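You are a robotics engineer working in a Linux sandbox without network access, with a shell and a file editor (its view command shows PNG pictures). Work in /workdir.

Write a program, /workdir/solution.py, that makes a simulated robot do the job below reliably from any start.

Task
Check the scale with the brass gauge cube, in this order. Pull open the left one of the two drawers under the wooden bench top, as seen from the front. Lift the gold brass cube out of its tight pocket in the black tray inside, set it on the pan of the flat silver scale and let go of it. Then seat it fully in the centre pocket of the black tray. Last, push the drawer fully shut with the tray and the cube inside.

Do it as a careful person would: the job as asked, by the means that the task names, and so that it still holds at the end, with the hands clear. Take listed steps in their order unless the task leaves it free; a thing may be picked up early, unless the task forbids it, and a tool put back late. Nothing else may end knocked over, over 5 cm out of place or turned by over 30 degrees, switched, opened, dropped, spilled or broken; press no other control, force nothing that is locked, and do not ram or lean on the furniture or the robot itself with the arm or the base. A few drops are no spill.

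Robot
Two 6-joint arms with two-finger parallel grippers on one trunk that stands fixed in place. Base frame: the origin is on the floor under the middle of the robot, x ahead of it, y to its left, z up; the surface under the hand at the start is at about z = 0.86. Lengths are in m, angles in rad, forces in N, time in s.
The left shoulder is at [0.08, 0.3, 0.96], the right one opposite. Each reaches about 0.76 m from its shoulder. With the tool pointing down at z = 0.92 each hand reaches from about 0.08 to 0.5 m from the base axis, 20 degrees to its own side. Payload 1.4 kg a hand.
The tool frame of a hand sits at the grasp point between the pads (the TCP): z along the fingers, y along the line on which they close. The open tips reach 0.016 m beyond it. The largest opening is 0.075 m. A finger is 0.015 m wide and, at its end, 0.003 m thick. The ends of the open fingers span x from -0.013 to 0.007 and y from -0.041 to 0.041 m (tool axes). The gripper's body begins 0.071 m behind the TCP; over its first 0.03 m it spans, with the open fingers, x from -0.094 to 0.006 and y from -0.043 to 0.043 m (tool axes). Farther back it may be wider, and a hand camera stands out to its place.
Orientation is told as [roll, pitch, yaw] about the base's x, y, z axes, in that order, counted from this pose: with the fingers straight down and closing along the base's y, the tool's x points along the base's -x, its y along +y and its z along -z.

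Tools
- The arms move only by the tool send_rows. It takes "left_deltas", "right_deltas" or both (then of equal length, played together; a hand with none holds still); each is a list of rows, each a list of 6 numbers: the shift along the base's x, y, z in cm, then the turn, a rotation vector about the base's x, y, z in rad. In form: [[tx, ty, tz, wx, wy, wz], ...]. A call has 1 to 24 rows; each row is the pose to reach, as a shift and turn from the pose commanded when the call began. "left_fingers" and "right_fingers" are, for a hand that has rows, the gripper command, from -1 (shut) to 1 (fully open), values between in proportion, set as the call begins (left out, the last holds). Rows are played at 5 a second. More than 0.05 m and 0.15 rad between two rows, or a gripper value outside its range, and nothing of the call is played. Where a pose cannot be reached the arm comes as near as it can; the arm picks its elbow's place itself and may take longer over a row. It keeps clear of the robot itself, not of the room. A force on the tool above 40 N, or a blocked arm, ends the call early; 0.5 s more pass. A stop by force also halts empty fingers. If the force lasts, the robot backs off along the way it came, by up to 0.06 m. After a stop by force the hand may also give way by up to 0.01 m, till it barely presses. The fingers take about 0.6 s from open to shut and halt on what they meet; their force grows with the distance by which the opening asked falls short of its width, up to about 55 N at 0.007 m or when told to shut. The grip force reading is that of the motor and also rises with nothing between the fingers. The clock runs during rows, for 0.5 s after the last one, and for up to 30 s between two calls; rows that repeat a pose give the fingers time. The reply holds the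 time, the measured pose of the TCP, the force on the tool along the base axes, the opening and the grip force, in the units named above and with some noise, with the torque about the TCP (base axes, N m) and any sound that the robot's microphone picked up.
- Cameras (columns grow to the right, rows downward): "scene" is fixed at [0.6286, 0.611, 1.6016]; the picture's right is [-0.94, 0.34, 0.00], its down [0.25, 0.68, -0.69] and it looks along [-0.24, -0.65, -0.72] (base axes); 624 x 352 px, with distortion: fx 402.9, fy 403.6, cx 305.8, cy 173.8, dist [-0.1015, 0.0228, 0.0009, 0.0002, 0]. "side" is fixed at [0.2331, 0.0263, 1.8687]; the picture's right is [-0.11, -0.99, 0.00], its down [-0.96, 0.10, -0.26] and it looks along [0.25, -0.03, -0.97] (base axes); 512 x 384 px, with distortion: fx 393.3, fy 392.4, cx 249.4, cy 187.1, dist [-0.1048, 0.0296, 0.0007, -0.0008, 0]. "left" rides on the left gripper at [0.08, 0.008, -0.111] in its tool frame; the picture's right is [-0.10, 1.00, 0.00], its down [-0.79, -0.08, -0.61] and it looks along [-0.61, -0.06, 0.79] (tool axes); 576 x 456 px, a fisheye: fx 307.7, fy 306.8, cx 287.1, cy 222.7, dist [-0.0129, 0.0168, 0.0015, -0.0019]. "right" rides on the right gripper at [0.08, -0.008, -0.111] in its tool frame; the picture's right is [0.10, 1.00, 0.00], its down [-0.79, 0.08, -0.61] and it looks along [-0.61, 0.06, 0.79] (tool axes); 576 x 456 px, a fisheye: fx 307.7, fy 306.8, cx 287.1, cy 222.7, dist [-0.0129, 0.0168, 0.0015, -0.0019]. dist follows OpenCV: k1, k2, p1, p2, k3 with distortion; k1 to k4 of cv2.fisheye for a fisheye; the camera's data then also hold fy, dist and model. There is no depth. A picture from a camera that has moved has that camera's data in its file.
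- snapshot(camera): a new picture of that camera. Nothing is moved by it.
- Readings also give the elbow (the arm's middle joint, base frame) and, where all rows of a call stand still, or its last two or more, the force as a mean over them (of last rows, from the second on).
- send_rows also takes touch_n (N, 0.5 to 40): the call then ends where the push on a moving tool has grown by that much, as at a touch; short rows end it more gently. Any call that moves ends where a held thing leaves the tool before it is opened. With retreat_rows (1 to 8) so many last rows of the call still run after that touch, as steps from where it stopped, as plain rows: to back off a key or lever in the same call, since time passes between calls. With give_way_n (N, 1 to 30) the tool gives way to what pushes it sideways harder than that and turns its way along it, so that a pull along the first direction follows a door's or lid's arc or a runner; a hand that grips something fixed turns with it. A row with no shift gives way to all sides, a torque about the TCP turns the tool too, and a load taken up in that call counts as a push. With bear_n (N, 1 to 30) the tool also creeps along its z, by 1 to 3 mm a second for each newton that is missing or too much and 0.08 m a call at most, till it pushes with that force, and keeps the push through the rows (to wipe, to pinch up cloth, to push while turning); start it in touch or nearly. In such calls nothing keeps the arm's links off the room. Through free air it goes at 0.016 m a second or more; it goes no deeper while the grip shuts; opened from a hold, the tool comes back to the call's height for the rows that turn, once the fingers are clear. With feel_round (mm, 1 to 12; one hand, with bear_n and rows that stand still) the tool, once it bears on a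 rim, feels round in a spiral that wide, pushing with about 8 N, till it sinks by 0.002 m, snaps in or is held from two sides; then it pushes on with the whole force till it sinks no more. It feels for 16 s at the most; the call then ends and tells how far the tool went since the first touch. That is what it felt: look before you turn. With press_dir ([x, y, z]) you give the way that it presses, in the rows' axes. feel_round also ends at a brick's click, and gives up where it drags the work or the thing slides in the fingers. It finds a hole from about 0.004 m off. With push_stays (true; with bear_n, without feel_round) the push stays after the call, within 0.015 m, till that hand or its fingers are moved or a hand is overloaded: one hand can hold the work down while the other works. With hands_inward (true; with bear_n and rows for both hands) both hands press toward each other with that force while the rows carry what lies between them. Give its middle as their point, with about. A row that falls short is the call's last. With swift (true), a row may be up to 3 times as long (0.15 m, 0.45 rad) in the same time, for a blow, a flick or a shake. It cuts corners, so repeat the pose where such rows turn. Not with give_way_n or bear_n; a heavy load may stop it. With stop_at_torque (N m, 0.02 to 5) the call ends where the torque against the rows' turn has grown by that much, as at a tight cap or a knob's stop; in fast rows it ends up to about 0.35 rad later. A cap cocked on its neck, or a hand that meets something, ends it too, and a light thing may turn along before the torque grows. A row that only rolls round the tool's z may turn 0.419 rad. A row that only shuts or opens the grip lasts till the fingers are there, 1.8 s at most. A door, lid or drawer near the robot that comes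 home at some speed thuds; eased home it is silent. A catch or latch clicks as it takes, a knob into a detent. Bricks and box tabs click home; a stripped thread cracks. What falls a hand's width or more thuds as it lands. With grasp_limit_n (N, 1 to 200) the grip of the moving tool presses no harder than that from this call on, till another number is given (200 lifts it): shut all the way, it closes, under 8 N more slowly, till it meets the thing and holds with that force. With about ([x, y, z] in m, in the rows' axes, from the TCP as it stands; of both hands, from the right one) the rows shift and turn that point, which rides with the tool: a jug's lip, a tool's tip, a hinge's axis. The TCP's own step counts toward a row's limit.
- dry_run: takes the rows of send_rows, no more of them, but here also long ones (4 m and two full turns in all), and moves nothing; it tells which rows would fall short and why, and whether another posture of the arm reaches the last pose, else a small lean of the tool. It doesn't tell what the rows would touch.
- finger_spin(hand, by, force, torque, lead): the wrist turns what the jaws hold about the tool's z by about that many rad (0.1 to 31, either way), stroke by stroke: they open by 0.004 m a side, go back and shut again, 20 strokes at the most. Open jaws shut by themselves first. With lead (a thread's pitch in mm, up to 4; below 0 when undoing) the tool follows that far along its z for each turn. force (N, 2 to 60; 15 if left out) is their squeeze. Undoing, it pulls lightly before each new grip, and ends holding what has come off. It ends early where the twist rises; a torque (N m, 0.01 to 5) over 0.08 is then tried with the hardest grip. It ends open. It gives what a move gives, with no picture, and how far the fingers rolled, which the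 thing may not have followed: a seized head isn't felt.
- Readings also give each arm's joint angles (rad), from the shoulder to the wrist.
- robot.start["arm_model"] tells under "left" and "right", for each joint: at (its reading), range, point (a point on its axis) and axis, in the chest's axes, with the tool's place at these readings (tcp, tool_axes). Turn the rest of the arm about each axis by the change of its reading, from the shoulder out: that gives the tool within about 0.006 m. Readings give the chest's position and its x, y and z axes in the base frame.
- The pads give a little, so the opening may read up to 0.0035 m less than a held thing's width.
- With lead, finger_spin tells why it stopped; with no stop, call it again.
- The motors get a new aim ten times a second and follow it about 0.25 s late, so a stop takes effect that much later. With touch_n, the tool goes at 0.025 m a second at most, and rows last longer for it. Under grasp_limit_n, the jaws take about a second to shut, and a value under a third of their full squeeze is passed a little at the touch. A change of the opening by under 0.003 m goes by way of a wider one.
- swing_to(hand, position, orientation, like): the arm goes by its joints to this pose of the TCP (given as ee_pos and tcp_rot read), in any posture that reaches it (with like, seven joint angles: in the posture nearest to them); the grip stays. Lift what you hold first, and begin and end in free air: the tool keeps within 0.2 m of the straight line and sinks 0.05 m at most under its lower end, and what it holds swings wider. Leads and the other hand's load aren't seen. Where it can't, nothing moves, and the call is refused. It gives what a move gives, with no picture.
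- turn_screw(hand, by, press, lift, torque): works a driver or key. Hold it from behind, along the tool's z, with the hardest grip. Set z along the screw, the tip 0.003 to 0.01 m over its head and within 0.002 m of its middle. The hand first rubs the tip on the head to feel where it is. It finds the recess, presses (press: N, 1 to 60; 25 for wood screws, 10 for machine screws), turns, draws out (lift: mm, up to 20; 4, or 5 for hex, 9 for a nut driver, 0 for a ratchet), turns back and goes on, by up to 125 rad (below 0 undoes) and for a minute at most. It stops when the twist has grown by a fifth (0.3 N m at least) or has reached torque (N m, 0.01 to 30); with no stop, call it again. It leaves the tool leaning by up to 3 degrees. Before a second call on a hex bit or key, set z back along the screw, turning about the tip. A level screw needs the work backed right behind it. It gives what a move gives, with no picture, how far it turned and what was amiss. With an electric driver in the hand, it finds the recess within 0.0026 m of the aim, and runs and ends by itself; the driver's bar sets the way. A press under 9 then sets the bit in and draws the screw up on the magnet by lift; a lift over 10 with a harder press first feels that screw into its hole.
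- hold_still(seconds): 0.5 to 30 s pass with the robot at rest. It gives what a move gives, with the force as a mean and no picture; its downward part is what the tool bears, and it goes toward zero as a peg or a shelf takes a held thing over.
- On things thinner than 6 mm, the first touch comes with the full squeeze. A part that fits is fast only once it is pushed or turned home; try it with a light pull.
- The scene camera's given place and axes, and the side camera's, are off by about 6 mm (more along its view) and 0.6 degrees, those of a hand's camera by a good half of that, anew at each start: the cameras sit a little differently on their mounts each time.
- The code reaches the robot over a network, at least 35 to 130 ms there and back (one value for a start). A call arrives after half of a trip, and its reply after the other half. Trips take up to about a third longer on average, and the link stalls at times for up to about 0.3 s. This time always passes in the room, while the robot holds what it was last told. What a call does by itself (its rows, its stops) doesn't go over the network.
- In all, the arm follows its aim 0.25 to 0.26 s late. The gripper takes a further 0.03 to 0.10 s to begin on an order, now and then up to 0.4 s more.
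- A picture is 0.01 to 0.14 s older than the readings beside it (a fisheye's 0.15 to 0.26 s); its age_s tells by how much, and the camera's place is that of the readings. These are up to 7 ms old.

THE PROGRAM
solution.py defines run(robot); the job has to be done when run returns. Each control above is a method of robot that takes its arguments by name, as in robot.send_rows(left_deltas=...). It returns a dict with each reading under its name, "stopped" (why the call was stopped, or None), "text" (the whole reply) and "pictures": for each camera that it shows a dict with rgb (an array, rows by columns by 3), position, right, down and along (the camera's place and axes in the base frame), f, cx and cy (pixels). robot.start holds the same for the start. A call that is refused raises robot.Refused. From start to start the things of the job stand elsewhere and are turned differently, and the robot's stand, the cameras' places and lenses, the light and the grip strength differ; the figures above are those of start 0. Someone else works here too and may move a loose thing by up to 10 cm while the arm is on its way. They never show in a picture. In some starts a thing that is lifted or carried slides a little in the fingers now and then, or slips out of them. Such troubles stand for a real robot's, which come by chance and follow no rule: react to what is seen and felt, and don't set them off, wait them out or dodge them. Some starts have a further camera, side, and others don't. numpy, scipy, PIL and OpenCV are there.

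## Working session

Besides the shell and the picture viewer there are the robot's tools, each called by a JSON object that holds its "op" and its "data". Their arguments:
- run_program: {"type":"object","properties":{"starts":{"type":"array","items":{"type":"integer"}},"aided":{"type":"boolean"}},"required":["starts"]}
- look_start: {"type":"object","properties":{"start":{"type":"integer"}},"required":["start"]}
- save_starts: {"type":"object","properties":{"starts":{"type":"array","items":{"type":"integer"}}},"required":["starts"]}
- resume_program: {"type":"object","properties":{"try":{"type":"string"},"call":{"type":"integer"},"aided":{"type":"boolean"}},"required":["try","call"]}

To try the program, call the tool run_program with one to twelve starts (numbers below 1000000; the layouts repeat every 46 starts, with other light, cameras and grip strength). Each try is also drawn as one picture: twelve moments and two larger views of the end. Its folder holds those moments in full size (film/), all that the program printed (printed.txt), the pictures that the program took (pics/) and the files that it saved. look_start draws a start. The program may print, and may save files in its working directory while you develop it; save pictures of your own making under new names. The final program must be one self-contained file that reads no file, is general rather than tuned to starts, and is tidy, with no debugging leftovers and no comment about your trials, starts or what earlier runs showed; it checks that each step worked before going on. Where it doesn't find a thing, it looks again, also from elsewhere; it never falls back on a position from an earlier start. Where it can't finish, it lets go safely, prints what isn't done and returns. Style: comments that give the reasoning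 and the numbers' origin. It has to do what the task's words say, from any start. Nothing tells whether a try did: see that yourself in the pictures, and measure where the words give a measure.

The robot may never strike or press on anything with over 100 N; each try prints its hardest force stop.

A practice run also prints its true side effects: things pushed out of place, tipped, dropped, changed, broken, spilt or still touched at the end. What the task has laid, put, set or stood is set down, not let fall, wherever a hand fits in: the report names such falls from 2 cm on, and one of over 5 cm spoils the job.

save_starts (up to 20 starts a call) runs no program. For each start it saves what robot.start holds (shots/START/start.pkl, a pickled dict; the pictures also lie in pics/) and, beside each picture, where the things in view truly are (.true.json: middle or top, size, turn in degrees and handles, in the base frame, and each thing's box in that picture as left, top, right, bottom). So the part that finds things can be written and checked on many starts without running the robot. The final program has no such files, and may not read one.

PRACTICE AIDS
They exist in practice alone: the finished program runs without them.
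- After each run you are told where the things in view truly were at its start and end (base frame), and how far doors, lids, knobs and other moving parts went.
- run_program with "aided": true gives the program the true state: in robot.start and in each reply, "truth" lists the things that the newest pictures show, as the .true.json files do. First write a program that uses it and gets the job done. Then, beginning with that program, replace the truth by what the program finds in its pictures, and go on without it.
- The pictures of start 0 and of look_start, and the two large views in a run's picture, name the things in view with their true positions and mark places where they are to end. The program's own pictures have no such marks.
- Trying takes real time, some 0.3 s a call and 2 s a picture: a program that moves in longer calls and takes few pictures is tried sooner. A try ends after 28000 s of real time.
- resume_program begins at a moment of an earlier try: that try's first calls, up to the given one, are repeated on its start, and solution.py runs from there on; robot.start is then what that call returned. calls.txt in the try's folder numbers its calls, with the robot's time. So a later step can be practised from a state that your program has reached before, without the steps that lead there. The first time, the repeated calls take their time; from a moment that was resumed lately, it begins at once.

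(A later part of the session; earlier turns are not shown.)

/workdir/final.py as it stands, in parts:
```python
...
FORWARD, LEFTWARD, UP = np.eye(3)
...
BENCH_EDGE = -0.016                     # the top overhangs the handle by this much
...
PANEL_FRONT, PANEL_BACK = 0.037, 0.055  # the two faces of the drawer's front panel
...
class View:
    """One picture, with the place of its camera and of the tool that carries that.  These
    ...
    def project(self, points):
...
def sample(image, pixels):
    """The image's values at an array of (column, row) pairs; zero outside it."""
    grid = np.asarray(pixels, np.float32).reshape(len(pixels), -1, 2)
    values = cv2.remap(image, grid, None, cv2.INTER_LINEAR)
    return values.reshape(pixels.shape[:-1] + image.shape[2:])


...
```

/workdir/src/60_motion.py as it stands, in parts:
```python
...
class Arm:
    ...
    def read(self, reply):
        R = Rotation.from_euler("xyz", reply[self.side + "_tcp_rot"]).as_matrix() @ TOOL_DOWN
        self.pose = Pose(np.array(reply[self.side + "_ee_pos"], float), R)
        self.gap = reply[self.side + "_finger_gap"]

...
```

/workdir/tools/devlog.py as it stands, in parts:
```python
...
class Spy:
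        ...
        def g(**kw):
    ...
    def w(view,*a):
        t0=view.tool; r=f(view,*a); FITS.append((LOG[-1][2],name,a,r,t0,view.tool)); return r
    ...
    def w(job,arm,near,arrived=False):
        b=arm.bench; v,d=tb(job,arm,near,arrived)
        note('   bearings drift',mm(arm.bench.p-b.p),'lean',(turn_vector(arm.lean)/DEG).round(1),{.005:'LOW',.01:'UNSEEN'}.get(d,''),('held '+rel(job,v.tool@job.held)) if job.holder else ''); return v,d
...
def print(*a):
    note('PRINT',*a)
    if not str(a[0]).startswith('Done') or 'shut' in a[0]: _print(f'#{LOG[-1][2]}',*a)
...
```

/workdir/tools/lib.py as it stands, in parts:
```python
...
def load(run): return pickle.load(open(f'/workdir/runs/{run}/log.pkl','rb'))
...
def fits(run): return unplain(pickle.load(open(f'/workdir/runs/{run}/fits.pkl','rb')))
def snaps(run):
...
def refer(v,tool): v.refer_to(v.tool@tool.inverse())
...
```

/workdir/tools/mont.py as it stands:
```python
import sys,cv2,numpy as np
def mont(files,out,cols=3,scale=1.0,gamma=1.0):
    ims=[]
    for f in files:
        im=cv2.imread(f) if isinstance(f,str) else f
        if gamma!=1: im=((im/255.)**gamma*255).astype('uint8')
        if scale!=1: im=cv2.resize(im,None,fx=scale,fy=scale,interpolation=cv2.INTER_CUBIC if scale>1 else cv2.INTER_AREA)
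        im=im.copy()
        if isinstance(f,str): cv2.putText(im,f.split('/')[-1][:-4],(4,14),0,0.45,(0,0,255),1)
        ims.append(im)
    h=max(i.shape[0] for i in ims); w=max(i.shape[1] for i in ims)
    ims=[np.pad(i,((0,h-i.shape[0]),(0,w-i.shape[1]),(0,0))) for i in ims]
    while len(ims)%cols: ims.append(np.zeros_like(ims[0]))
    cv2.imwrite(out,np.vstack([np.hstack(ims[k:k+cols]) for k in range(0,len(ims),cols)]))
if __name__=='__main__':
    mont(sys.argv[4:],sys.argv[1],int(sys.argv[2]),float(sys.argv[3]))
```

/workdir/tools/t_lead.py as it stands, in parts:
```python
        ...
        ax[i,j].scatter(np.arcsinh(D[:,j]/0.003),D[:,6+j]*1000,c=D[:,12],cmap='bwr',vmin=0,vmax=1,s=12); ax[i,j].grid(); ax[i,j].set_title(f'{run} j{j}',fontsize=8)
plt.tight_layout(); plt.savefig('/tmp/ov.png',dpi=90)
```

```bash
cd /workdir && cat src/80_job.py
```

```text
# ---------------------------------------------------------------------------
# The job
# ---------------------------------------------------------------------------

LEAST_HELD_GAP = 0.018   # the pads give 0.0035 m; under this the cube is not between them
LEAST_EYE_HEIGHT = 0.03  # over a surface; from lower down it is seen too flat to measure on


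class Job:
    def __init__(self, robot):
        self.robot, self.room = robot, Room()
        self.arms = [Arm(robot, side, self.room) for side in SIGN]
        self.holder = None  # the arm that holds the cube
        self.held = None    # and the cube's pose in that tool's frame
        self.last_site = TRAY_TOP * UP  # where the cube was last seen or handled
        self.sunk = False   # whether it was seen to sink into the pocket while held

    def persist(self, step, tries):
        """Run a step until it reports success, getting clear after each setback."""
        last = "it was not confirmed"
        for _ in range(tries):
            try:
                if step():
                    return
            except Trouble as trouble:
                last = trouble
                print(f"Setback: {trouble}.")
                self.get_clear()
        raise Trouble(last)

    def get_clear(self):
        if self.holder is not None and self.holder.gap < LEAST_HELD_GAP:
            self.holder = None
        self.room.cube = None
        for arm in self.arms:
            if not arm.parked and self.room.clearance(arm, arm.joints, arm.gap) < 0.03:
                if arm is not self.holder:
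                    arm.grip(WORK_GAP)
                arm.withdraw(0.05)

    def let_go(self):
        """Put down what is held, right where it is, and fold the arms away."""
        arm = self.holder
        if arm is not None:
            arm.press(-UP, 3, 0.3)
            arm.grip(WORK_GAP, 6)
            self.holder = None
            arm.withdraw(0.08)
        for arm in self.arms:
            arm.park()

    # ----- Looking -----

    def look(self, arm):
        view = arm.look()
        if arm is self.holder:
            self.check_hold()
            self.follow_slip(view)
            view.hide((view.tool @ self.held).place(corners([-CUBE / 2] * 3, [CUBE / 2] * 3)), 4)
        return view

    def follow_slip(self, view):
        """Note where the cube now sits in the fingers.  Between the pads it can only pivot."""
        cube = find_cube(view, view.tool @ self.held, 0.035, (DEG, 5 * DEG, DEG))
        if cube is not None:
            self.note_hold(view.tool, cube)

    def note_hold(self, tool, cube):
        held = tool.inverse() @ cube
        self.held = Pose(held.p, pointing(0, grip_tilt(held)).T)

    def check_hold(self):
        if self.holder.gap < LEAST_HELD_GAP:
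            self.holder = None
            raise Trouble("the cube has slipped out of the fingers")

    def spot_cube(self, view, guess, span, lean, doubt, yaws=(0,)):
        """The pose of the standing cube, if it shows within span of guess.
        doubt is how well the view's height is known."""
        cube = find_cube(view, guess, span, lean, yaws)
        if cube is None:
            return None
        # Its range follows from its size and from the height it stands at: weigh the two.
        sight, error = unit(cube.p - view.eye), 0.02 * np.linalg.norm(cube.p - view.eye)
        above = cube.p[2] - CUBE / 2 - self.room.stand_near(guess.p).footing(cube.p)
        self.last_site = cube.p
        return cube.shifted(-sight * above * sight[2] / (sight[2] ** 2 + (doubt / error) ** 2))

    def locate(self, arm, view, stand, seen):
        """Note where the tray or the scale was seen, measured from the bench's own edges."""
        room, from_tool = self.room, view.tool.inverse() @ seen
        register_level(view, seen, stand.top)
        register_top(view)
        if stand is room.tray:
            # If the tray is elsewhere than it was, the whole drawer may have slid.
            slid = 0 if stand.pose is None else (view.tool @ from_tool).p[0] - stand.pose.p[0]
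            room.opening = register_drawer(view, [room.opening, room.opening - slid])
        stand.put(view.tool @ from_tool)
        arm.adopt(view.tool)

    def survey(self, target, range_, tilt):
        """Look at target from some way off, with the better placed arm, for the tray or the
        scale and for the cube."""
        room, stand = self.room, self.room.stand_near(target)
        (_, pose), arm = min(((vantage(arm, target, range_, tilt), arm)
                              for arm in ([self.holder] if self.holder else self.arms)),
                             key=lambda offer: offer[0][0] + 0.3 * offer[1].parked)
        arm.other.park()
        arm.travel(arm.reading(pose), None if self.holder else FULL_GAP, self.holder is not None)
        view = self.look(arm)
        seen = stand.find(view, upright([*target[:2], stand.top]), 0.22)
        if seen is not None:
            self.locate(arm, view, stand, seen)
        if self.holder is None and room.cube is None:
            room.cube = self.spot_cube(view, upright([*target[:2], stand.foot + CUBE / 2]), 0.45,
                                       (DEG, DEG, 15 * DEG), 0.02 if seen is None else 0.002, (0, 30, 60))

    def find_missing(self):
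        """Look from one place after another until the tray, the scale and the cube are known."""
        room = self.room
        middle = (PANEL_BACK - room.opening) / 2 + 0.02
        scale = room.scale.pose.p[1] if room.scale.pose else -0.1
        lookouts = [((middle, -0.08, TRAY_TOP), 0.38, 10), ((0.13, scale, SCALE_TOP), 0.33, 35),
                    ((middle, 0.15, TRAY_TOP), 0.38, 25), ((0.13, scale + 0.3, SCALE_TOP), 0.42, 40),
                    ((middle, -0.2, TRAY_TOP), 0.3, 0), ((0.13, scale - 0.3, SCALE_TOP), 0.42, 40),
                    ((0.02, -0.1, TRAY_TOP), 0.35, 45), ((0.02, 0.15, TRAY_TOP), 0.35, 45)]
        if room.stand_near(self.last_site) is room.scale:
            lookouts[:2] = lookouts[1::-1]
        for target, range_, tilt in lookouts:
            if room.stand_near(target).lost or not (room.cube or self.holder):
                self.survey(np.array(target), range_, tilt * DEG)
        for name, missing in (("tray", room.tray.lost), ("scale", room.scale.lost),
                              ("cube", not (room.cube or self.holder))):
            if missing:
                raise Trouble(f"the {name} does not show")

    def take_bearings(self, arm, near, arrived=False):
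        """Look, at work near this place, and set the arm's reckoning right by the tray or the
        scale.  Gives the view, and how well its height is known."""
        view, stand = self.look(arm), self.room.stand_near(near)
        if view.eye[2] - stand.top < LEAST_EYE_HEIGHT:
            return view, 0.005
        seen = stand.find(view, stand.pose, 0.14 if arrived else 0)
        if seen is None:
            if arrived and np.linalg.norm(near - stand.pose.p) < 0.1:
                stand.lost = True
                raise Trouble(f"the {stand.name} is not where it was")
            return view, 0.01
        bench = squared(seen, stand.pose) @ stand.pose.inverse()
        drift = bench.local(view.tool.p) - view.tool.p
        if np.linalg.norm(drift[:2]) > 0.025 or abs(bench.yaw) > 8 * DEG:  # too much for the readings
            self.locate(arm, view, stand, seen)
            raise Trouble(f"the {stand.name} has been moved")
        view.refer_to(bench)
        arm.adopt(view.tool)
        return view, 0.001 + 0.03 * np.linalg.norm(near - stand.pose.p)  # 2 degrees of lean

    # ----- The drawer -----

    def survey_bench(self):
        """Find the bench's front and, along it, the drawer next to its left end."""
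        left = self.arms[0]
        bench = register_roughly(View(self.robot.snapshot(camera="scene")["pictures"]["scene"]))
        for arm in self.arms:
            if arm.pose.p[2] < 1:
                arm.line(arm.aim.shifted(0.12 * UP), step=0.04)
        for swivel in np.array([0, 25, -25, -50]) * DEG:
            heading = swivel + (bench.yaw if bench else 0)
            left.travel(left.within_reach(Pose(np.array([0.3, 0.3, 1.08]), pointing(heading, 45 * DEG))))
            view = left.look()
            view.refer_to(view.tool @ left.pose.inverse() @ (bench or ORIGIN))
            # The fixed camera knows the front's line better than a hand's does.
            front = bench or register_roughly(view)
            if front and register_left_end(view) and register_handle(view, 0.12):
                # The handle lies where the line of sight to it meets the front.
                reckoned = front.inverse() @ left.pose @ view.tool.inverse()
                eye, handle = reckoned.place([view.eye, HANDLE_HEIGHT * UP])
                along = eye[1] + (handle[1] - eye[1]) * eye[0] / (eye[0] - handle[0])
                for arm in self.arms:
                    arm.bench = front @ upright(along * LEFTWARD)
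                return
        raise Trouble("the bench's left drawer does not show")

    def sight_handle(self, arm, span):
        """Set the arm's reckoning right by the drawer's front; gives the shift along that."""
        view, was = arm.look(), arm.tool
        if not (register_front(view) and register_handle(view, span)):
            raise Trouble("the handle does not show")
        arm.adopt(view.tool)
        return was.p[1] - view.tool.p[1]

    def face_handle(self):
        """Bring the better placed hand in front of the handle; gives it and its way out."""
        for _ in range(4):
            (_, way), arm = max(((plan_pull(arm), arm) for arm in self.arms), key=lambda x: x[0][0])
            if not way:
                break
            arm.other.park()
            arm.travel(arm.reading(way[0].shifted(-0.1 * way[0].R[:, 2])), HANDLE_GAP)
            aside = self.sight_handle(arm, 0.15)
            other = arm.other.bench  # that arm has errors of its own, but needs the handle's place
            arm.other.bench = other @ upright(other.local(arm.bench.p) * LEFTWARD)
            if abs(aside) < 0.03:
                return arm, way
        raise Trouble("the handle is out of reach")

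    def open_drawer(self):
        room = self.room
        if room.opening > 0.02:  # left ajar by an earlier pull; the handle is found with it shut
            self.shut_drawer()
        self.survey_bench()
        arm, way = self.face_handle()
        inward, outward = way[0].R[:, 2], -arm.bench.R[:, 0]
        try:
            arm.settle(arm.reading(way[0].shifted(-0.05 * inward)), 0.004)
            self.sight_handle(arm, 0.012)
            arm.settle(arm.reading(way[0].shifted(-0.03 * inward)), 0.004)
            arm.settle(arm.reading(way[0]), 0.004, step=0.005)
            arm.grip(0, 8, grasp_limit_n=20)
            if not 0.007 < arm.gap < 0.02:  # the bar is 0.012 m thick
                raise Trouble("the fingers missed the handle")
            start = arm.pose.p
            arm.adopt(Pose(way[0].p, arm.tool.R))
            if arm.follow([arm.reading(pose) for pose in way[:2] + way[2:-2:2] + way[-2:]]):
                arm.haul(arm.pose.p + outward * (arm.tool.p[0] - way[-1].p[0]))
            # The soft wrist stretches, so the drawer trails the reading by about a centimetre.
            room.slide_to(max((arm.pose.p - start) @ outward - 0.01, 0))
            if arm.gap < 0.007 or room.opening < 0.2:
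                raise Trouble("the drawer did not come out with the hand")
        finally:
            arm.grip(0.035)
            arm.line(arm.aim.shifted(-0.05 * arm.aim.R[:, 2]))
        return True

    def slide_drawer(self, to):
        """Move the open drawer by its rim."""
        room = self.room
        (cost, way), arm = min(((plan_slide(arm, to), arm) for arm in self.arms),
                               key=lambda x: x[0][0])
        if cost > OUT_OF_THE_QUESTION:
            raise Trouble("the drawer's rim is out of reach")
        arm.other.park()
        arm.travel(arm.reading(way[0]), FULL_GAP)
        try:
            arm.settle(arm.reading(way[1].shifted(-0.008 * UP)), 0.004)
            arm.grip(0, 8, grasp_limit_n=30)
            if not 0.002 < arm.gap < 0.025:  # the walls are 0.004 m thick, the panel 0.02 m
                raise Trouble("the fingers missed the drawer's rim")
            start, inward = arm.pose.p, arm.bench.R[:, 0]
            arm.haul(start + (room.opening - to) * inward)
            room.slide_to(room.opening + (start - arm.pose.p) @ inward)
        finally:
            arm.grip(FULL_GAP)
            arm.line(arm.aim.shifted(0.06 * UP))

    def shut_drawer(self):
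        room = self.room
        for opening in room.opening * np.linspace(1, 0.5, 6):
            # Reckon with the drawer standing 0.015 m further out than is thought.
            (cost, way), arm = min(((plan_push(arm, opening + 0.015), arm) for arm in self.arms),
                                   key=lambda x: x[0][0] + 0.3 * x[1].parked)
            if cost < 12:
                break
        else:
            raise Trouble("the drawer's front is out of reach")
        if opening < room.opening:
            self.slide_drawer(opening - 0.02)
        arm.other.park()
        inward, home = arm.bench.R[:, 0], way[-1]
        way[-1] = home.shifted(-0.03 * FORWARD)
        arm.travel(arm.reading(way[0]), 0.0)
        arm.clicks = 0
        arm.line(*map(arm.reading, way[1:]))
        # The last stretch goes by force, so that the drawer comes home without being rammed.
        for _ in range(2):
            if not arm.clicks:
                arm.press(inward, 12)
        arm.press(inward, 3)  # the catch takes a few millimetres before the end
        room.slide_to(0.0 if arm.clicks else max(home.p[0] - arm.tool.p[0], 0))
        arm.line(arm.pose.shifted(-0.1 * inward))
        if not arm.clicks:
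            raise Trouble("the drawer's catch was not heard to take")
        return True

    # ----- The cube -----

    def best_grip(self, weighed):
        """(cost, arm, heading, tilt) of the grip that suits what is to follow."""
        here = Sites(self.room, [self.room.cube])
        costs = here.taking(destinations(self.room, weighed))
        costs += np.reshape([0.3 * arm.parked for arm in self.arms], (2, 1, 1, 1))
        index, _, face, tilt = cheapest(costs)
        return costs.min(), self.arms[index], here.headings[0, face], TILTS[tilt]

    def make_room(self, weighed):
        """Move the drawer if the work is much easier at another opening."""
        room = self.room
        now, costs = room.opening, {}
        # The arms disagree by a centimetre; the hopeful one at worst ends with a light touch.
        widest = max(widest_opening(arm.bench) for arm in self.arms) + 0.008
        for opening in (now, widest, now - 0.05, now - 0.1):
            room.slide_to(opening)
            costs[opening] = self.best_grip(weighed)[0] + 5 * (opening != now)
        room.slide_to(now)
        best = min(costs, key=costs.get)
        if abs(best - now) > 0.012:
            self.slide_drawer(best)
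            room.cube, room.tray.lost = None, True
            self.find_missing()

    def pick(self, weighed):
        room = self.room
        cost, arm, heading, tilt = self.best_grip(weighed)
        if cost > 12:
            self.make_room(weighed)
            cost, arm, heading, tilt = self.best_grip(weighed)
        if cost > OUT_OF_THE_QUESTION:
            raise Trouble("no grip on the cube is within reach")
        cube, room.cube = upright(room.cube.p, heading), None
        goal = Pose(*gripping(cube.p, heading, tilt))
        arm.other.park()
        arm.travel(arm.reading(goal.shifted(STAND_OFF * backing(goal.R))), WORK_GAP)
        for count, back in enumerate((0.06, 0.025, 0, 0, 0)):
            if arm.tool.place(EYE)[2] > cube.p[2] - CUBE / 2 + LEAST_EYE_HEIGHT:
                view, doubt = self.take_bearings(arm, cube.p, count == 0)
                # The closing jaws square up a cube that is somewhat turned, and flat views
                # tell its turn badly, so only the steeper ones may change the heading.
                steep = tilt < 38 * DEG
                seen = self.spot_cube(view, cube, 0.05, (DEG, DEG, (12 if steep else 4) * DEG), doubt)
                if seen is None:
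                    raise Trouble("the cube is not where it was")
                cube = upright(seen.p, seen.yaw if steep else heading)
                if abs(wrapped(cube.yaw - heading)) > 20 * DEG:
                    raise Trouble("the cube has been turned")
            goal = Pose(*gripping(cube.p, cube.yaw, tilt))
            goal = arm.reading(goal.shifted(back * backing(goal.R)))
            if not back and np.linalg.norm(goal.p - arm.pose.p) < 0.004:
                break
            if not arm.settle(goal, 0.003 + back / 10):
                raise Trouble("the hand was stopped on its way to the cube")
        arm.grip(0, 8, grasp_limit_n=40)
        if not LEAST_HELD_GAP < arm.gap < CUBE + 0.003:
            raise Trouble("the fingers did not close squarely on the cube")
        self.holder = arm
        self.note_hold(arm.tool, cube)
        arm.lift(0.008)  # out of its pocket, if it is in one
        arm.nudge(arm.pose.shifted(0.02 * UP))
        self.check_hold()
        arm.withdraw(0.045)
        self.look(arm)

    def carrying(self, cube):
        """The holder's reading at which the held cube has this pose."""
        return self.holder.reading(cube @ self.held.inverse())

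    def set_down(self, weighed):
        """Set the held cube down at the best next site; tells whether that was its goal."""
        room, arm = self.room, self.holder
        onward = destinations(room, weighed)
        costs = [sites.setting(self.arms.index(arm), grip_tilt(self.held)) for sites in onward]
        choice = np.argmin([cost.min() for cost in costs])
        sites, (site, face, tilt) = onward[choice], cheapest(costs[choice])
        if costs[choice].min() > OUT_OF_THE_QUESTION:
            raise Trouble("no place to set the cube down is within reach")
        place = upright(sites.cubes[site].p, sites.headings[site, face])
        # Aslant, it touches with one lower edge, and rocks flat about that edge.
        slant = 0.0 if sites.exact else TILTS[tilt] - grip_tilt(self.held)
        touching = place @ pivoted(-CUBE / 2 * (np.sign(slant) * FORWARD + UP), about(1, -slant))
        back = backing((touching @ self.held.inverse()).R)
        self.last_site = place.p
        arm.travel(self.carrying(touching.shifted(STAND_OFF * back)), loaded=True)
        self.take_bearings(arm, place.p, True)
        arm.settle(self.carrying(touching.shifted(0.05 * back)), 0.006)
        self.steer(touching, 0.025)
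        if sites.exact:
            self.seat(place)
        else:
            self.steer(touching, 0.01)
            arm.press(-UP, 4)
        self.check_hold()
        arm.grip(WORK_GAP, 6)
        self.holder = None
        arm.lift(0.01)  # the fingertips may have sunk onto the surface, and must not drag it
        arm.withdraw(0.03 if sites.exact else 0.09)  # from near by, a lean shows best
        view, doubt = self.take_bearings(arm, place.p)
        lean = 6 * DEG if sites.exact else (DEG, DEG, 4 * DEG)
        room.cube = self.spot_cube(view, place, 0.025, lean, doubt)
        if sites.exact:
            arm.withdraw(0.06)
        return choice == 0

    def steer(self, target, rise):
        """Bring the held cube over target by eye, at this height."""
        self.take_bearings(self.holder, target.p)
        if not self.holder.settle(self.carrying(target.shifted(rise * UP)), 0.003):
            raise Trouble("the hand was stopped on its way with the cube")

    def seat(self, place):
        """Lower the held cube into the pocket, which leaves it 0.0015 m of play all round,
        until it is seen to be in, or to be held up squarely over it."""
        arm, middle = self.holder, place.shifted(POCKET_DEPTH / 2 * UP)
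        for attempt in range(5):
            if attempt:
                arm.lift(0.008)
            above = joints_for(arm.side, *self.carrying(middle))[0] - 0.018 * arm.stoop
            arm.settle(Pose(*chain(arm.side, above)[:2]), 0.003)
            self.take_bearings(arm, place.p)
            target = middle
            for short in (0.009, -0.008, np.inf, np.inf):  # the last two slide it on the rim
                arm.descend(self.carrying(target), short)
                cube = place.local((self.take_bearings(arm, place.p)[0].tool @ self.held).p)
                aside = abs(cube) * [1, 1, 0]
                # With one edge still on the rim, its middle would be 0.0015 m up.
                self.sunk = cube[2] < 0.0013 and aside.max() < 0.0022
                if self.sunk or (cube[2] < 0.005 and aside.max() < 0.0007):
                    return
                if short < 0 or short > 1:  # what holds it up is at least 0.002 m of offset
                    slide = np.sign(cube) * np.where(aside > 0.0007, np.maximum(aside, 0.002), aside)
                    target = place @ upright(cube - slide)
        raise Trouble("the cube does not go into the pocket")

    def on_pan(self):
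        cube = self.room.scale.pose.local(self.room.cube.p)
        return np.all(abs(cube - PAN_MIDDLE)[:2] < PAN_SIZE / 2 - CUBE / 2) and cube[2] > 0

    def seated(self):
        """Within the pocket's play, and not tipped on its rim, which would lean it by 7 degrees.
        The limits allow for measuring errors, more so if the cube was seen to sink in."""
        cube = self.room.tray.pose.inverse() @ self.room.cube
        lean, error = (4.5 * DEG, 0.0012) if self.sunk else (2.5 * DEG, 0.0005)
        return cube.R[2, 2] > np.cos(lean) and max(abs(cube.p[:2])) < (POCKET_SIDE - CUBE) / 2 + error

    def move_cube(self, weighed):
        """Take the cube one leg on, to the pan or, once it is weighed, to the centre pocket.
        Tells whether it is seen to stand there, with the hand clear."""
        self.find_missing()
        if self.holder is None:
            self.pick(weighed)
        if not self.set_down(weighed):
            return False
        self.find_missing()
        return self.seated() if weighed else self.on_pan()
```

```bash
cd /workdir && cat tools/lib.py && cat tools/devlog.py && cat tools/ed.py && cat build.sh && ls runs | tail -12
```

```text
import sys,glob,pickle; sys.path.insert(0,'/workdir/tools')
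exec(''.join(open(f).read() for f in sorted(glob.glob('/workdir/src/[0-9][0-9]_*.py'))))
from mont import mont
np.set_printoptions(precision=4,suppress=True,linewidth=200)
def load(run): return pickle.load(open(f'/workdir/runs/{run}/log.pkl','rb'))
def pics(run): return [(t,s,p,R,list(r['pictures'].values())[0],r) for t,s,p,R,r in load(run) if r.get('pictures')]
def big(v,k=2,gamma=0.6,mask=True):
    im=cv2.resize(v.rgb[...,::-1],None,fx=k,fy=k,interpolation=cv2.INTER_CUBIC); im=(np.clip(im/255.,0,1)**gamma*255).astype('uint8').copy()
    if mask:
        m=cv2.resize(v.free,None,fx=k,fy=k,interpolation=cv2.INTER_NEAREST).astype('uint8'); cv2.drawContours(im,cv2.findContours(m,cv2.RETR_LIST,cv2.CHAIN_APPROX_NONE)[0],-1,(255,0,255),1)
    return im
def dots(im,v,P,col=(0,255,0),k=2,r=1):
    for p in v.project(P).reshape(-1,2):
        if p[0]>-900: cv2.circle(im,tuple(((p*k+(k-1)/2)*16).astype(int)),int(r*16),col,-1,cv2.LINE_AA,4)
def wire(im,v,pose,lo,hi,col=(0,255,0),k=2):
    C=corners(lo,hi)
    for i in range(8):
        for j in range(i):
            if bin(i^j).count('1')==1:
                uv=v.project(pose.place(np.linspace(C[i],C[j],40)))
                for p,q in zip(uv,uv[1:]):
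                    if p[0]>-900 and q[0]>-900: cv2.line(im,tuple(((p*k+(k-1)/2)*16).astype(int)),tuple(((q*k+(k-1)/2)*16).astype(int)),col,1,cv2.LINE_AA,4)
def T(r): return {x['name']:x for x in r['truth']}
def unplain(x):
    if isinstance(x,(tuple,list)):
        if len(x)==3 and isinstance(x[0],str) and x[0]=='Pose': return Pose(x[1],x[2])
        return [unplain(y) for y in x]
    return x
def fits(run): return unplain(pickle.load(open(f'/workdir/runs/{run}/fits.pkl','rb')))
def snaps(run):
    out={}; L=load(run); s0=L[0][4]
    if 'left' not in s0.get('pictures',{}): s0=dict(L[1][4]); s0['pictures']={**L[2][4]['pictures'],**L[3][4]['pictures']}
    mount={sd:Arm.camera_pose(s0['pictures'][sd]).inverse()@Pose(np.array(s0[sd+'_ee_pos']),Rotation.from_euler('xyz',s0[sd+'_tcp_rot']).as_matrix()@TOOL_DOWN) for sd in SIGN}
    for t,sd,n,last,r in L:
        if t!='start' and r.get('pictures'):
            if sd in SIGN:
                tool=Arm.camera_pose(r['pictures'][sd])@mount[sd]
                out[n]=(t,lambda r=r,sd=sd,tool=tool,last=last: View(r['pictures'][sd],tool,last[sd+'_finger_gap']),r)
            else: out[n]=(t,lambda r=r,sd=sd: View(r['pictures'][sd]),r)
    return out
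def refer(v,tool): v.refer_to(v.tool@tool.inverse())
def overlay(run,n,k=2,crop=None,gamma=.7,S=None):
    S=S or snaps(run); v=S[n][1](); im=big(v,k,gamma); c=None
    for m,name,a,r,t0,t1 in fits(run):
        if m!=n or r is None: continue
        refer(v,t1)
        if name=='find_tray':
            wire(im,v,r,(-.068,-.068,-.011),(.068,.068,0),(0,255,0),k); wire(im,v,r,(-.014,-.014,0),(.014,.014,0),(0,255,255),k)
        if name=='find_scale': wire(im,v,r,(-.11,-.085,0),(.11,.085,0),(0,255,0),k)
        if name=='find_cube': wire(im,v,r,[-CUBE/2]*3,[CUBE/2]*3,(255,0,0),k); c=v.project(r.p)
        if name=='register_front': dots(im,v,front_edges(v.eye)[:,:3],(0,255,0),k)
        if name=='register_handle': wire(im,v,ORIGIN,(0,-.064,.752),(.037,.064,.764),(0,0,255),k)
        if name=='register_drawer':
            for lo,hi in DRAWER: wire(im,v,upright(-r*FORWARD),lo,hi,(0,160,255),k)
        if name in('register_top','register_left_end'): wire(im,v,ORIGIN,*BENCH[0],(0,0,255),k)
    if crop:
        c=np.clip(c if c is not None else (288,200),crop,(576-crop,456-crop)).astype(int)*k; im=im[c[1]-crop*k:c[1]+crop*k,c[0]-crop*k:c[0]+crop*k].copy()
    cv2.putText(im,f'{run[4:]} #{n}',(4,20),0,.7,(0,255,255),2)
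    return im

# ---- development only ----
import pickle, inspect, traceback
LOG=[]; TXT=[]; FITS=[]; LAST={}; START_T={}
def note(*a): TXT.append(' '.join(str(x) for x in a))
np.set_printoptions(precision=4,suppress=True,linewidth=250)
def things(r): return {x['name']:x for x in r.get('truth',[])}
def mm(x): return (np.array(x)*1000).round(1)
def true_rel(r):
    T=things(r); LAST.update(T); out=''
    if 'brass cube' in T:
        c=T['brass cube']; t=LAST.get('black sample tray middle centre pocket'); p=LAST.get('parts scale pan')
        ref=t if c['centre'][2]<0.83 else p
        if ref: out+=f" TRUE cube rel {mm(upright(ref.get('top',ref.get('centre')),(ref['yaw']+90)*DEG).local(c['centre']))} yaw {wrapped(c['yaw']-ref['yaw'],90):.1f} "+f"tilt {c.get('tilt')}"
    return out
class Spy:
    def __init__(s,robot): s.r=robot; s.start=robot.start; s.Refused=robot.Refused; s.n=0; s.last=robot.start; LAST.update(things(robot.start)); START_T.update(things(robot.start)); LOG.append(('start','',0,None,robot.start))
    def __getattr__(s,name):
        f=getattr(s.r,name)
        def g(**kw):
            r=f(**kw); s.n+=1; st=[]; fr=inspect.currentframe().f_back
            while fr and fr.f_code.co_name!='persist': st.append(fr.f_code.co_name); fr=fr.f_back
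            tag='<'.join([x for x in st if x not in('g','run','<module>','<lambda>','follow','line','swing','look','w','move_cube','nudge')][:3])
            if name=='snapshot':
                LOG.append((tag,kw['camera'],s.n,s.last,r)); note(f'#{s.n} snap {kw["camera"]} {tag}'+true_rel(r))
            elif name!='dry_run':
                s.last=r; sd='left' if 'left_deltas' in kw or kw.get('hand')=='left' else 'right'; LAST.update(things(r))
                extra=[l for l in r['text'].split('\n') if not l.startswith(('left_','right_','chest','time_s','truth')) and 'joints allow' not in l and 'stops so far' not in l]
                rows=kw.get(sd+'_deltas',[[0]*6]); LOG.append((tag,sd,s.n,kw,r))
                note(f'#{s.n} t={r["time_s"]} {sd[0]} {tag} n={len(rows)} d={np.round(np.array(rows[-1][:3])*10,1)} p={r[sd+"_ee_pos"]} F={r[sd+"_ft_force"]} gap={r[sd+"_finger_gap"]}/{r[sd+"_grip_force"]}',r['stopped'] or '',extra or '')
            return r
        return g
def _wrap_fit(name):
    f=globals()[name]
    def w(view,*a):
        t0=view.tool; r=f(view,*a); FITS.append((LOG[-1][2],name,a,r,t0,view.tool)); return r
    globals()[name]=w
for _n in ('find_tray','find_scale','find_cube','register_drawer','register_top','register_front','register_handle','register_left_end','register_roughly'): _wrap_fit(_n)
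def true_bench():
    d=START_T.get('left inspection bench drawer')
    if d is None: return None
    h=np.array(d['handles'][0] if not isinstance(d['handles'][0],dict) else d['handles'][0]['centre'],float); a=np.array(d['axis'],float)
    return upright([h[0],h[1],0],np.arctan2(-a[1],-a[0]))
def _wrap_job():
    tb,sc,lk,sh,sv,bg,sb=Job.take_bearings,Job.spot_cube,Job.look,Job.sight_handle,Job.survey,Job.best_grip,Job.survey_bench
    def rel(job,cube):
        ref=job.room.tray.pose if cube.p[2]<0.83 else job.room.scale.pose and job.room.scale.pose@upright(PAN_MIDDLE)
        if ref is None: return str(mm(cube.p))
        q=ref.inverse()@cube
        return f'{mm(q.p+(UP*POCKET_DEPTH if cube.p[2]<0.83 else 0))} yaw {wrapped(q.yaw,np.pi/2)/DEG:.1f} lean {(q.R[:2,2]/DEG).round(1)}'
    def err(arm):
        B=true_bench()
        return '' if B is None else f'err {mm(arm.tool.p-B.local(arm.pose.p)).round()} yaw {(arm.bench.yaw-B.yaw)/DEG:.1f} lean {(turn_vector(arm.lean)/DEG).round(1)}'
    def w(job,arm,near,arrived=False):
        b=arm.bench; v,d=tb(job,arm,near,arrived)
        note('   bearings drift',mm(arm.bench.p-b.p),'lean',(turn_vector(arm.lean)/DEG).round(1),{.005:'LOW',.01:'UNSEEN'}.get(d,''),('held '+rel(job,v.tool@job.held)) if job.holder else ''); return v,d
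    Job.take_bearings=w
    def w(job,*a):
        c=sc(job,*a); note('   spot',c and rel(job,c)); return c
    Job.spot_cube=w
    def w(job,arm):
        h=job.held; v=lk(job,arm)
        if arm is job.holder and h is not job.held and (np.linalg.norm(h.p-job.held.p)>0.002 or abs(grip_tilt(h)-grip_tilt(job.held))>4*DEG):
            note('   in hand',mm(job.held.p),'tilt',round(np.arctan2(-job.held.R[0,2],-job.held.R[2,2])/DEG,1),'change',mm(job.held.p-h.p),(turn_vector(h.R.T@job.held.R)/DEG).round(1),'')
        return v
    Job.look=w
    def w(job,arm,span):
        r=sh(job,arm,span); note('   handle',err(arm)); return r
    Job.sight_handle=w
    def w(job):
        sb(job); note('   bench',err(job.arms[0]))
    Job.survey_bench=w
    def w(job,*a):
        sv(job,*a); R=job.room; note('   survey opening',round(R.opening,3),'true',LAST.get('left inspection bench drawer',{}).get('now'),'tray',R.tray.pose and (mm(R.tray.pose.p[:2]),round(R.tray.pose.yaw/DEG)),'scale',R.scale.pose and mm(R.scale.pose.p[:2]),[err(x) for x in job.arms if not x.parked])
    Job.survey=w
    def w(job,weighed):
        r=bg(job,weighed); note(f'   grip cost {r[0]:.1f} {r[1].side} heading {wrapped(r[2])/DEG:.0f} tilt {r[3]/DEG:.0f} opening {job.room.opening:.3f}'); return r
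    Job.best_grip=w
_wrap_job()
def _plain(x):
    if isinstance(x,Pose): return ('Pose',x.p,x.R)
    if isinstance(x,(tuple,list)): return [_plain(y) for y in x]
    return x
def save():
    pickle.dump(LOG,open('log.pkl','wb')); pickle.dump(_plain(FITS),open('fits.pkl','wb')); open('log.txt','w').write('\n'.join(TXT)+'\n')
_print=print
def print(*a):
    note('PRINT',*a)
    if not str(a[0]).startswith('Done') or 'shut' in a[0]: _print(f'#{LOG[-1][2]}',*a)
_run=run
def run(robot):
    try: _run(Spy(robot))
    except Exception: note(traceback.format_exc()); raise
    finally: save()
def sub(p,a,b):
    p='/workdir/src/'+p; s=open(p).read(); assert a in s,(p,a); open(p,'w').write(s.replace(a,b))
def cut(p,a,b,new):
    p='/workdir/src/'+p; s=open(p).read(); i=s.index(a); j=s.index(b,i) if b else len(s); open(p,'w').write(s[:i]+new+s[j:])
cd /workdir; cat src/[0-9][0-9]_*.py > final.py; if [ "$1" = final ]; then cp final.py solution.py; else cat final.py tools/devlog.py > solution.py; fi; python3 -c "import solution"; python3 -m pyflakes final.py 2>/dev/null
023_start2
023_start20
023_start3
023_start4
024_start1
024_start10
024_start14
024_start15
024_start16
024_start2
024_start20
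024_start23
```

```bash
cd /workdir && cat > /tmp/a.py <<'E'
exec(open('tools/lib.py').read())
ims=[]
for run in ['024_start23','024_start2','024_start10','024_start16']:
    S=snaps(run)
    ns=[n for n in S if 'survey_bench' in S[n][0]]
    v=S[ns[1]][1]()
    im=np.clip(v.rgb[...,::-1],0,255).astype('uint8').copy(); cv2.putText(im,run,(4,20),0,.7,(0,255,255),2); ims.append(im)
cv2.imwrite('/tmp/ov.png',np.vstack([np.hstack(ims[:2]),np.hstack(ims[2:])]))
E
python3 /tmp/a.py
```

```text
(no output)
```

View /tmp/ov.png

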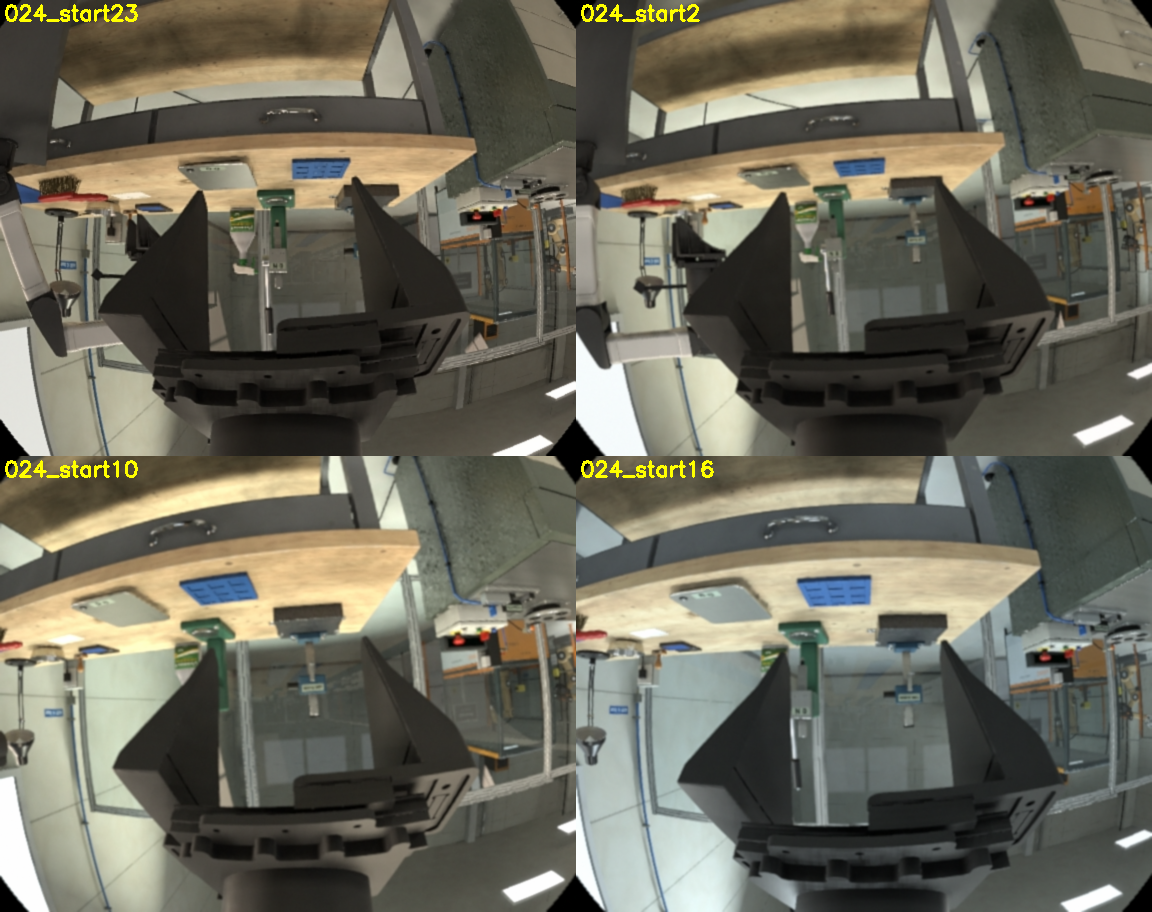

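```bash
cd /workdir && cat > /tmp/a.py <<'E'
exec(open('tools/lib.py').read())
import os
for run in sorted(os.listdir('runs')):
    if run<'012': continue
    try: S=snaps(run); F=fits(run)
    except Exception as e: continue
    for m,name,a,r,t0,t1 in F:
        if name=='register_left_end':
            v=S[m][1](); refer(v,t1)
            along=np.arange(-0.4,0.7,0.005)
            px=v.project(along[:,None]*LEFTWARD+[BENCH_EDGE,0,0.845]); w=sample(v.warmth,px); f=sample(v.free,px)
            pan=sample(v.warmth,v.project(np.linspace((PANEL_FRONT,-.3,.72),(PANEL_FRONT,.3,.72),30)))
            body=np.median(v.warmth[345:400,200:380])
            print(run,m,r,'wood %.2f..%.2f'%tuple(np.percentile(w[(along<0.42)&(f>.9)],(10,90))),'beyond',w[(along>0.46)&(along<0.52)].max().round(2),np.median(w[(along>0.46)&(along<0.52)]).round(2),'panel %.2f'%np.median(pan),'body %.2f'%body, 'median %.2f'%np.median(v.warmth), 'p25 %.2f'%np.percentile(v.warmth,25))
            break
E
python3 /tmp/a.py
```

```text
Traceback (most recent call last):
  File "/tmp/a.py", line 7, in <module>
    for m,name,a,r,t0,t1 in F:
        ^^^^^^^^^^^^^^^^
ValueError: not enough values to unpack (expected 6, got 4)
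```

```bash
cd /workdir && sed -i "s/if run<'012'/if run<'014'/; s/    for m,name,a,r,t0,t1 in F:/    if F and len(F[0])!=6: continue\n    for m,name,a,r,t0,t1 in F:/" /tmp/a.py && python3 /tmp/a.py
```

```text
014_start0 5 True wood 0.16..0.18 beyond -0.02 -0.03 panel -0.04 body -0.02 median -0.02 p25 -0.03
014_start11 4 True wood 0.22..0.24 beyond 0.04 0.03 panel 0.02 body 0.05 median 0.05 p25 0.03
014_start15 3 True wood 0.19..0.21 beyond -0.01 -0.01 panel -0.02 body 0.01 median 0.01 p25 -0.01
014_start2 3 True wood 0.23..0.25 beyond 0.05 0.04 panel 0.03 body 0.07 median 0.06 p25 0.04
014_start28 3 True wood 0.20..0.23 beyond 0.02 0.02 panel 0.01 body 0.04 median 0.03 p25 0.01
014_start3 4 True wood 0.17..0.19 beyond -0.04 -0.05 panel 0.09 body 0.00 median -0.00 p25 -0.02
014_start5 3 True wood 0.19..0.22 beyond 0.02 0.0 panel 0.01 body 0.05 median 0.04 p25 0.02
014_start7 4 True wood 0.22..0.24 beyond 0.06 0.05 panel 0.03 body 0.06 median 0.06 p25 0.04
023_start0 5 True wood 0.16..0.17 beyond -0.02 -0.03 panel -0.04 body -0.02 median -0.02 p25 -0.03
023_start10 4 True wood 0.22..0.25 beyond 0.03 0.02 panel 0.03 body 0.08 median 0.06 p25 0.04
023_start15 3 True wood 0.19..0.21 beyond -0.0 -0.01 panel -0.02 body 0.01 median 0.01 p25 -0.01
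023_start18 4 True wood 0.19..0.21 beyond 0.02 0.02 panel 0.00 body 0.03 median 0.02 p25 0.00
023_start2 3 True wood 0.23..0.25 beyond 0.04 0.04 panel 0.04 body 0.07 median 0.06 p25 0.04
023_start20 3 True wood 0.21..0.22 beyond 0.03 0.02 panel 0.01 body 0.03 median 0.03 p25 0.02
023_start3 4 True wood 0.17..0.19 beyond -0.04 -0.05 panel 0.10 body 0.00 median -0.00 p25 -0.02
023_start4 3 True wood 0.15..0.18 beyond -0.04 -0.05 panel -0.04 body -0.01 median -0.02 p25 -0.04
024_start1 3 True wood 0.23..0.25 beyond 0.04 0.04 panel 0.04 body 0.08 median 0.08 p25 0.05
024_start10 4 True wood 0.22..0.25 beyond 0.03 0.02 panel 0.03 body 0.08 median 0.06 p25 0.04
024_start14 4 True wood 0.15..0.17 beyond -0.04 -0.05 panel -0.06 body -0.02 median -0.02 p25 -0.04
024_start15 3 True wood 0.19..0.21 beyond -0.01 -0.01 panel -0.02 body 0.01 median 0.01 p25 -0.01
024_start16 4 True wood 0.16..0.17 beyond -0.02 -0.03 panel -0.05 body -0.02 median -0.02 p25 -0.03
024_start2 3 True wood 0.23..0.25 beyond 0.04 0.04 panel 0.04 body 0.07 median 0.06 p25 0.04
024_start20 3 True wood 0.21..0.22 beyond 0.02 0.01 panel 0.01 body 0.03 median 0.03 p25 0.02
024_start23 4 False wood 0.08..0.27 beyond 0.09 0.0 panel 0.06 body 0.09 median 0.08 p25 0.06
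```

```bash
cd /workdir && cat > /tmp/a.py <<'E'
exec(open('tools/lib.py').read())
import os
for run in ['024_start1','024_start10','024_start14','024_start16','024_start2','024_start20','024_start23','023_start3','023_start4','023_start18','014_start7','014_start28']:
    L=load(run); out={'left':[],'right':[]}
    for t,sd,n,last,r in L:
        for c,p in r.get('pictures',{}).items():
            if c in out and len(out[c])<40:
                v=View(p); w=v.warmth; g=v.rgb[345:400,200:380].reshape(-1,3).mean(0)
                out[c].append([np.median(w[345:400,200:380]),np.percentile(w[v.free>0],25),np.median(w[v.free>0]),np.log(g[1]/np.sqrt(g[0]*g[2])),g[1]])
    for c,o in out.items():
        if len(o)>3:
            o=np.array(o); print(run,c,len(o),'| first body %.2f |'%o[0,0],' '.join('%s %.2f..%.2f'%(nm,*np.percentile(o[1:,i],(0,100))) for i,nm in enumerate(['body','p25','med','green','G'])))
E
python3 /tmp/a.py
```

```text
024_start1 left 39 | first body 0.08 | body 0.06..0.10 p25 0.03..0.06 med 0.05..0.08 green 0.02..0.06 G 23.08..72.46
024_start1 right 40 | first body 0.06 | body 0.03..0.11 p25 0.01..0.04 med 0.03..0.06 green 0.01..0.05 G 23.55..82.37
024_start10 left 17 | first body 0.08 | body 0.06..0.08 p25 0.03..0.04 med 0.04..0.06 green 0.03..0.05 G 33.84..47.68
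024_start10 right 19 | first body 0.06 | body 0.05..0.11 p25 0.03..0.04 med 0.04..0.07 green 0.02..0.04 G 21.71..43.93
024_start14 left 17 | first body -0.02 | body -0.03..-0.01 p25 -0.06..-0.04 med -0.05..-0.02 green 0.01..0.05 G 20.52..43.89
024_start14 right 20 | first body -0.02 | body -0.06..0.04 p25 -0.08..-0.05 med -0.07..-0.02 green -0.04..-0.01 G 17.31..38.41
024_start16 left 35 | first body -0.02 | body -0.05..0.04 p25 -0.06..-0.03 med -0.05..-0.01 green 0.04..0.05 G 20.27..75.12
024_start2 right 40 | first body 0.03 | body 0.00..0.06 p25 -0.01..0.01 med -0.00..0.04 green 0.04..0.06 G 26.62..58.40
024_start20 right 35 | first body 0.01 | body -0.01..0.08 p25 -0.03..-0.00 med -0.02..0.02 green 0.02..0.04 G 28.53..71.90
024_start23 left 17 | first body 0.09 | body 0.08..0.09 p25 0.06..0.07 med 0.08..0.09 green 0.03..0.03 G 28.75..37.67
023_start3 right 40 | first body 0.01 | body -0.01..0.07 p25 -0.03..-0.01 med -0.02..0.02 green -0.02..0.01 G 15.19..50.68
023_start4 left 5 | first body 0.00 | body -0.02..-0.00 p25 -0.04..-0.03 med -0.03..-0.01 green 0.03..0.08 G 33.04..46.38
023_start4 right 32 | first body -0.01 | body -0.04..0.03 p25 -0.04..-0.01 med -0.03..0.01 green 0.03..0.05 G 21.99..42.04
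023_start18 left 29 | first body 0.04 | body 0.02..0.04 p25 -0.00..0.01 med 0.00..0.03 green 0.01..0.05 G 28.63..66.16
023_start18 right 19 | first body 0.02 | body 0.00..0.06 p25 -0.02..-0.00 med -0.01..0.03 green 0.02..0.05 G 17.25..31.47
014_start7 left 40 | first body 0.06 | body 0.03..0.13 p25 0.02..0.05 med 0.03..0.07 green 0.00..0.05 G 15.98..65.96
014_start28 right 36 | first body 0.06 | body 0.02..0.08 p25 -0.00..0.03 med 0.01..0.06 green 0.02..0.04 G 17.13..54.17
```

```bash
cd /workdir && cp -r src src_v5 && cat tools/t_cube2.py | head -50; cat /tmp/t1.py; cat /tmp/t2.py; cat /tmp/v.py; cat /tmp/t4.py
```

```text
exec(open('/workdir/tools/lib.py').read())
D=pickle.load(open('/tmp/cubes.pkl','rb')); VS=[]; cnt={}
cur=None
for run,n,a,t1,held,seq,tr in D:
    if held:
        cnt[seq]=cnt.get(seq,0)+1
        if cnt[seq]>8: continue
    if cur!=run: S=snaps(run); cur=run
    v=S[n][1](); refer(v,Pose(*t1)); v.wood=v.light=None; VS.append((run,n,v,[Pose(*a[0])]+a[1:],held,seq,tr))
del S
src=open('/workdir/src/30_vision.py').read(); src=src[src.index('def fit_cube'):]
def test(name,edit,show=False):
    s=src
    for x,y in edit: assert x in s,x; s=s.replace(x,y)
    exec(s,globals()); H={}; free=[]; miss=0
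    for run,n,v,a,held,seq,tr in VS:
        c=find_cube(v,*a)
        if c is None: miss+=a[1]<0.1; continue
        if held:
            h=v.tool.inverse()@c; e=v.axes@(c.p-v.eye); H.setdefault(seq,[]).append((n,np.linalg.norm(e)*1e3,e[1]/e[2]*110,grip_tilt(h)/DEG))
        if tr:
            s_=unit(tr[0]-v.eye); d=(c.p-tr[0])*1e3; free.append((d@s_,d@np.cross(s_,v.axes[0]),d@v.axes[0],held,tr[1]=='find_tray',n,int(run.split('start')[1])))
    dev=[]
    for seq,h in H.items():
        h=np.array(h)
        if len(h)>2:
            d=h[:,1:]-np.median(h[:,1:],0); dev+=list(d)
            if show: print(seq,[(int(n),*x.round(1).tolist()) for n,x in zip(h[:,0],d) if abs(x[0])>3 or abs(x[1])>1 or abs(x[2])>5])
    dev=abs(np.array(dev)); F=np.array(free)
    print(f'{name}: miss {miss} | held dev p50/p90/max range {np.percentile(dev[:,0],[50,90,100]).round(1)} up {np.percentile(dev[:,1],[50,90,100]).round(1)} pivot {np.percentile(dev[:,2],[50,90,100]).round(1)}')
    for lab,m in (('held tray',(F[:,3]==1)&(F[:,4]==1)),('free tray',(F[:,3]==0)&(F[:,4]==1)),('scale',F[:,4]==0)):
        print(f'     {lab} n={m.sum()} mean {F[m,:3].mean(0).round(1)} sd {F[m,:3].std(0).round(1)}')
exec(open('/tmp/v.py').read())
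exec(open('/workdir/tools/lib.py').read())
import time as tm
for run in sys.argv[1:]:
    S=snaps(run); out=[]
    for m,name,a,r,t0,t1 in fits(run)[:400]:
        if name not in('find_tray','find_scale') or not a[1] or len(out)>9: continue
        v=S[m][1](); refer(v,t0); t=tm.time(); q=globals()[name](v,a[0],min(a[1],.22)); t=tm.time()-t
        out.append(f'#{m}{name[5]} '+('None' if q is None else 'NEW' if r is None else f'{np.linalg.norm(q.p-r.p)*1000:.0f}')+f' {t:.1f}s')
    print(run,' | '.join(out))
exec(open('/workdir/tools/lib.py').read())
exec(open('/tmp/v.py').read())
import time as tm
for run in sys.argv[1:]:
    try: S=snaps(run); F=fits(run)
    except Exception as e: continue
    out=[]
    for m,name,a,r,t0,t1 in F:
        if name!='register_front': continue
        v=S[m][1](); refer(v,t0); t=tm.time(); ok=register_front(v)
        d=v.tool.p-t1.p; ang=turn_vector(v.tool.R@t1.R.T)/DEG
        out.append(f'#{m} {int(ok)} dx {d[0]*1000:.0f} dz {d[2]*1000:.0f} a {np.linalg.norm(ang):.1f} {DBG}')
    print(run,' | '.join(out))
DBG=''
exec(open('/workdir/tools/lib.py').read())
st=pickle.load(open('shots/0/start.pkl','rb'))
class R: start=st
CASES={0:(-45,.714,-.03,.289,-.151),1:(0,.676,.034,.168,-.119),2:(-45,.643,-.171,.30,-.15),3:(0,.626,-.016,.168,-.039),4:(-45,.643,-.1,.169,-.073),5:(0,.676,.034,.223,-.15),7:(0,.676,.334,.294,-.15),10:(0,.626,.084,.168,-.02),11:(0,.626,.184,.28,-.15),15:(-45,.75,.006,.361,-.151),20:(-45,.714,-.1,.313,-.15),28:(0,.626,-.116,.168,-.251)}
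for s,(yaw,x,y,u,v) in CASES.items():
    job=Job(R); room=job.room
    for arm in job.arms: arm.bench=upright((x,y,0),yaw*DEG)
    room.tray.put(upright((u,v,0))); room.scale.put(upright((.124,-.184,0)))
    room.cube=room.tray.pose@upright((-.042,-.042,CUBE/2-POCKET_DEPTH))
    out=[]
    for op in (max((len(plan_pull(a)[1])-1)*.01-.025 for a in job.arms),widest_opening(arm.bench)):
        room.slide_to(op); c,a,h,t=job.best_grip(False); out.append(f'op {op:.3f} cost {c:.1f} {a.side} {wrapped(h)/DEG:.0f} {t/DEG:.0f}')
    pan=destinations(room,False)[0]; i=cheapest(pan.effort); P,Rr=gripping(pan.cubes[i[1]].p,pan.headings[i[1],i[2]],TILTS[i[3]]); a=job.arms[i[0]]
    print(s,out,'pan',round(pan.effort.min(),1),a.side,'tilt',round(TILTS[i[3]]/DEG),'bend',joints_for(a.side,*a.reading(Pose(P,Rr)))[0][2].round(2),'pocket',Sites(room,[pocket(room.tray.pose)],exact=True).effort.min((1,2,3)).round(1))
```

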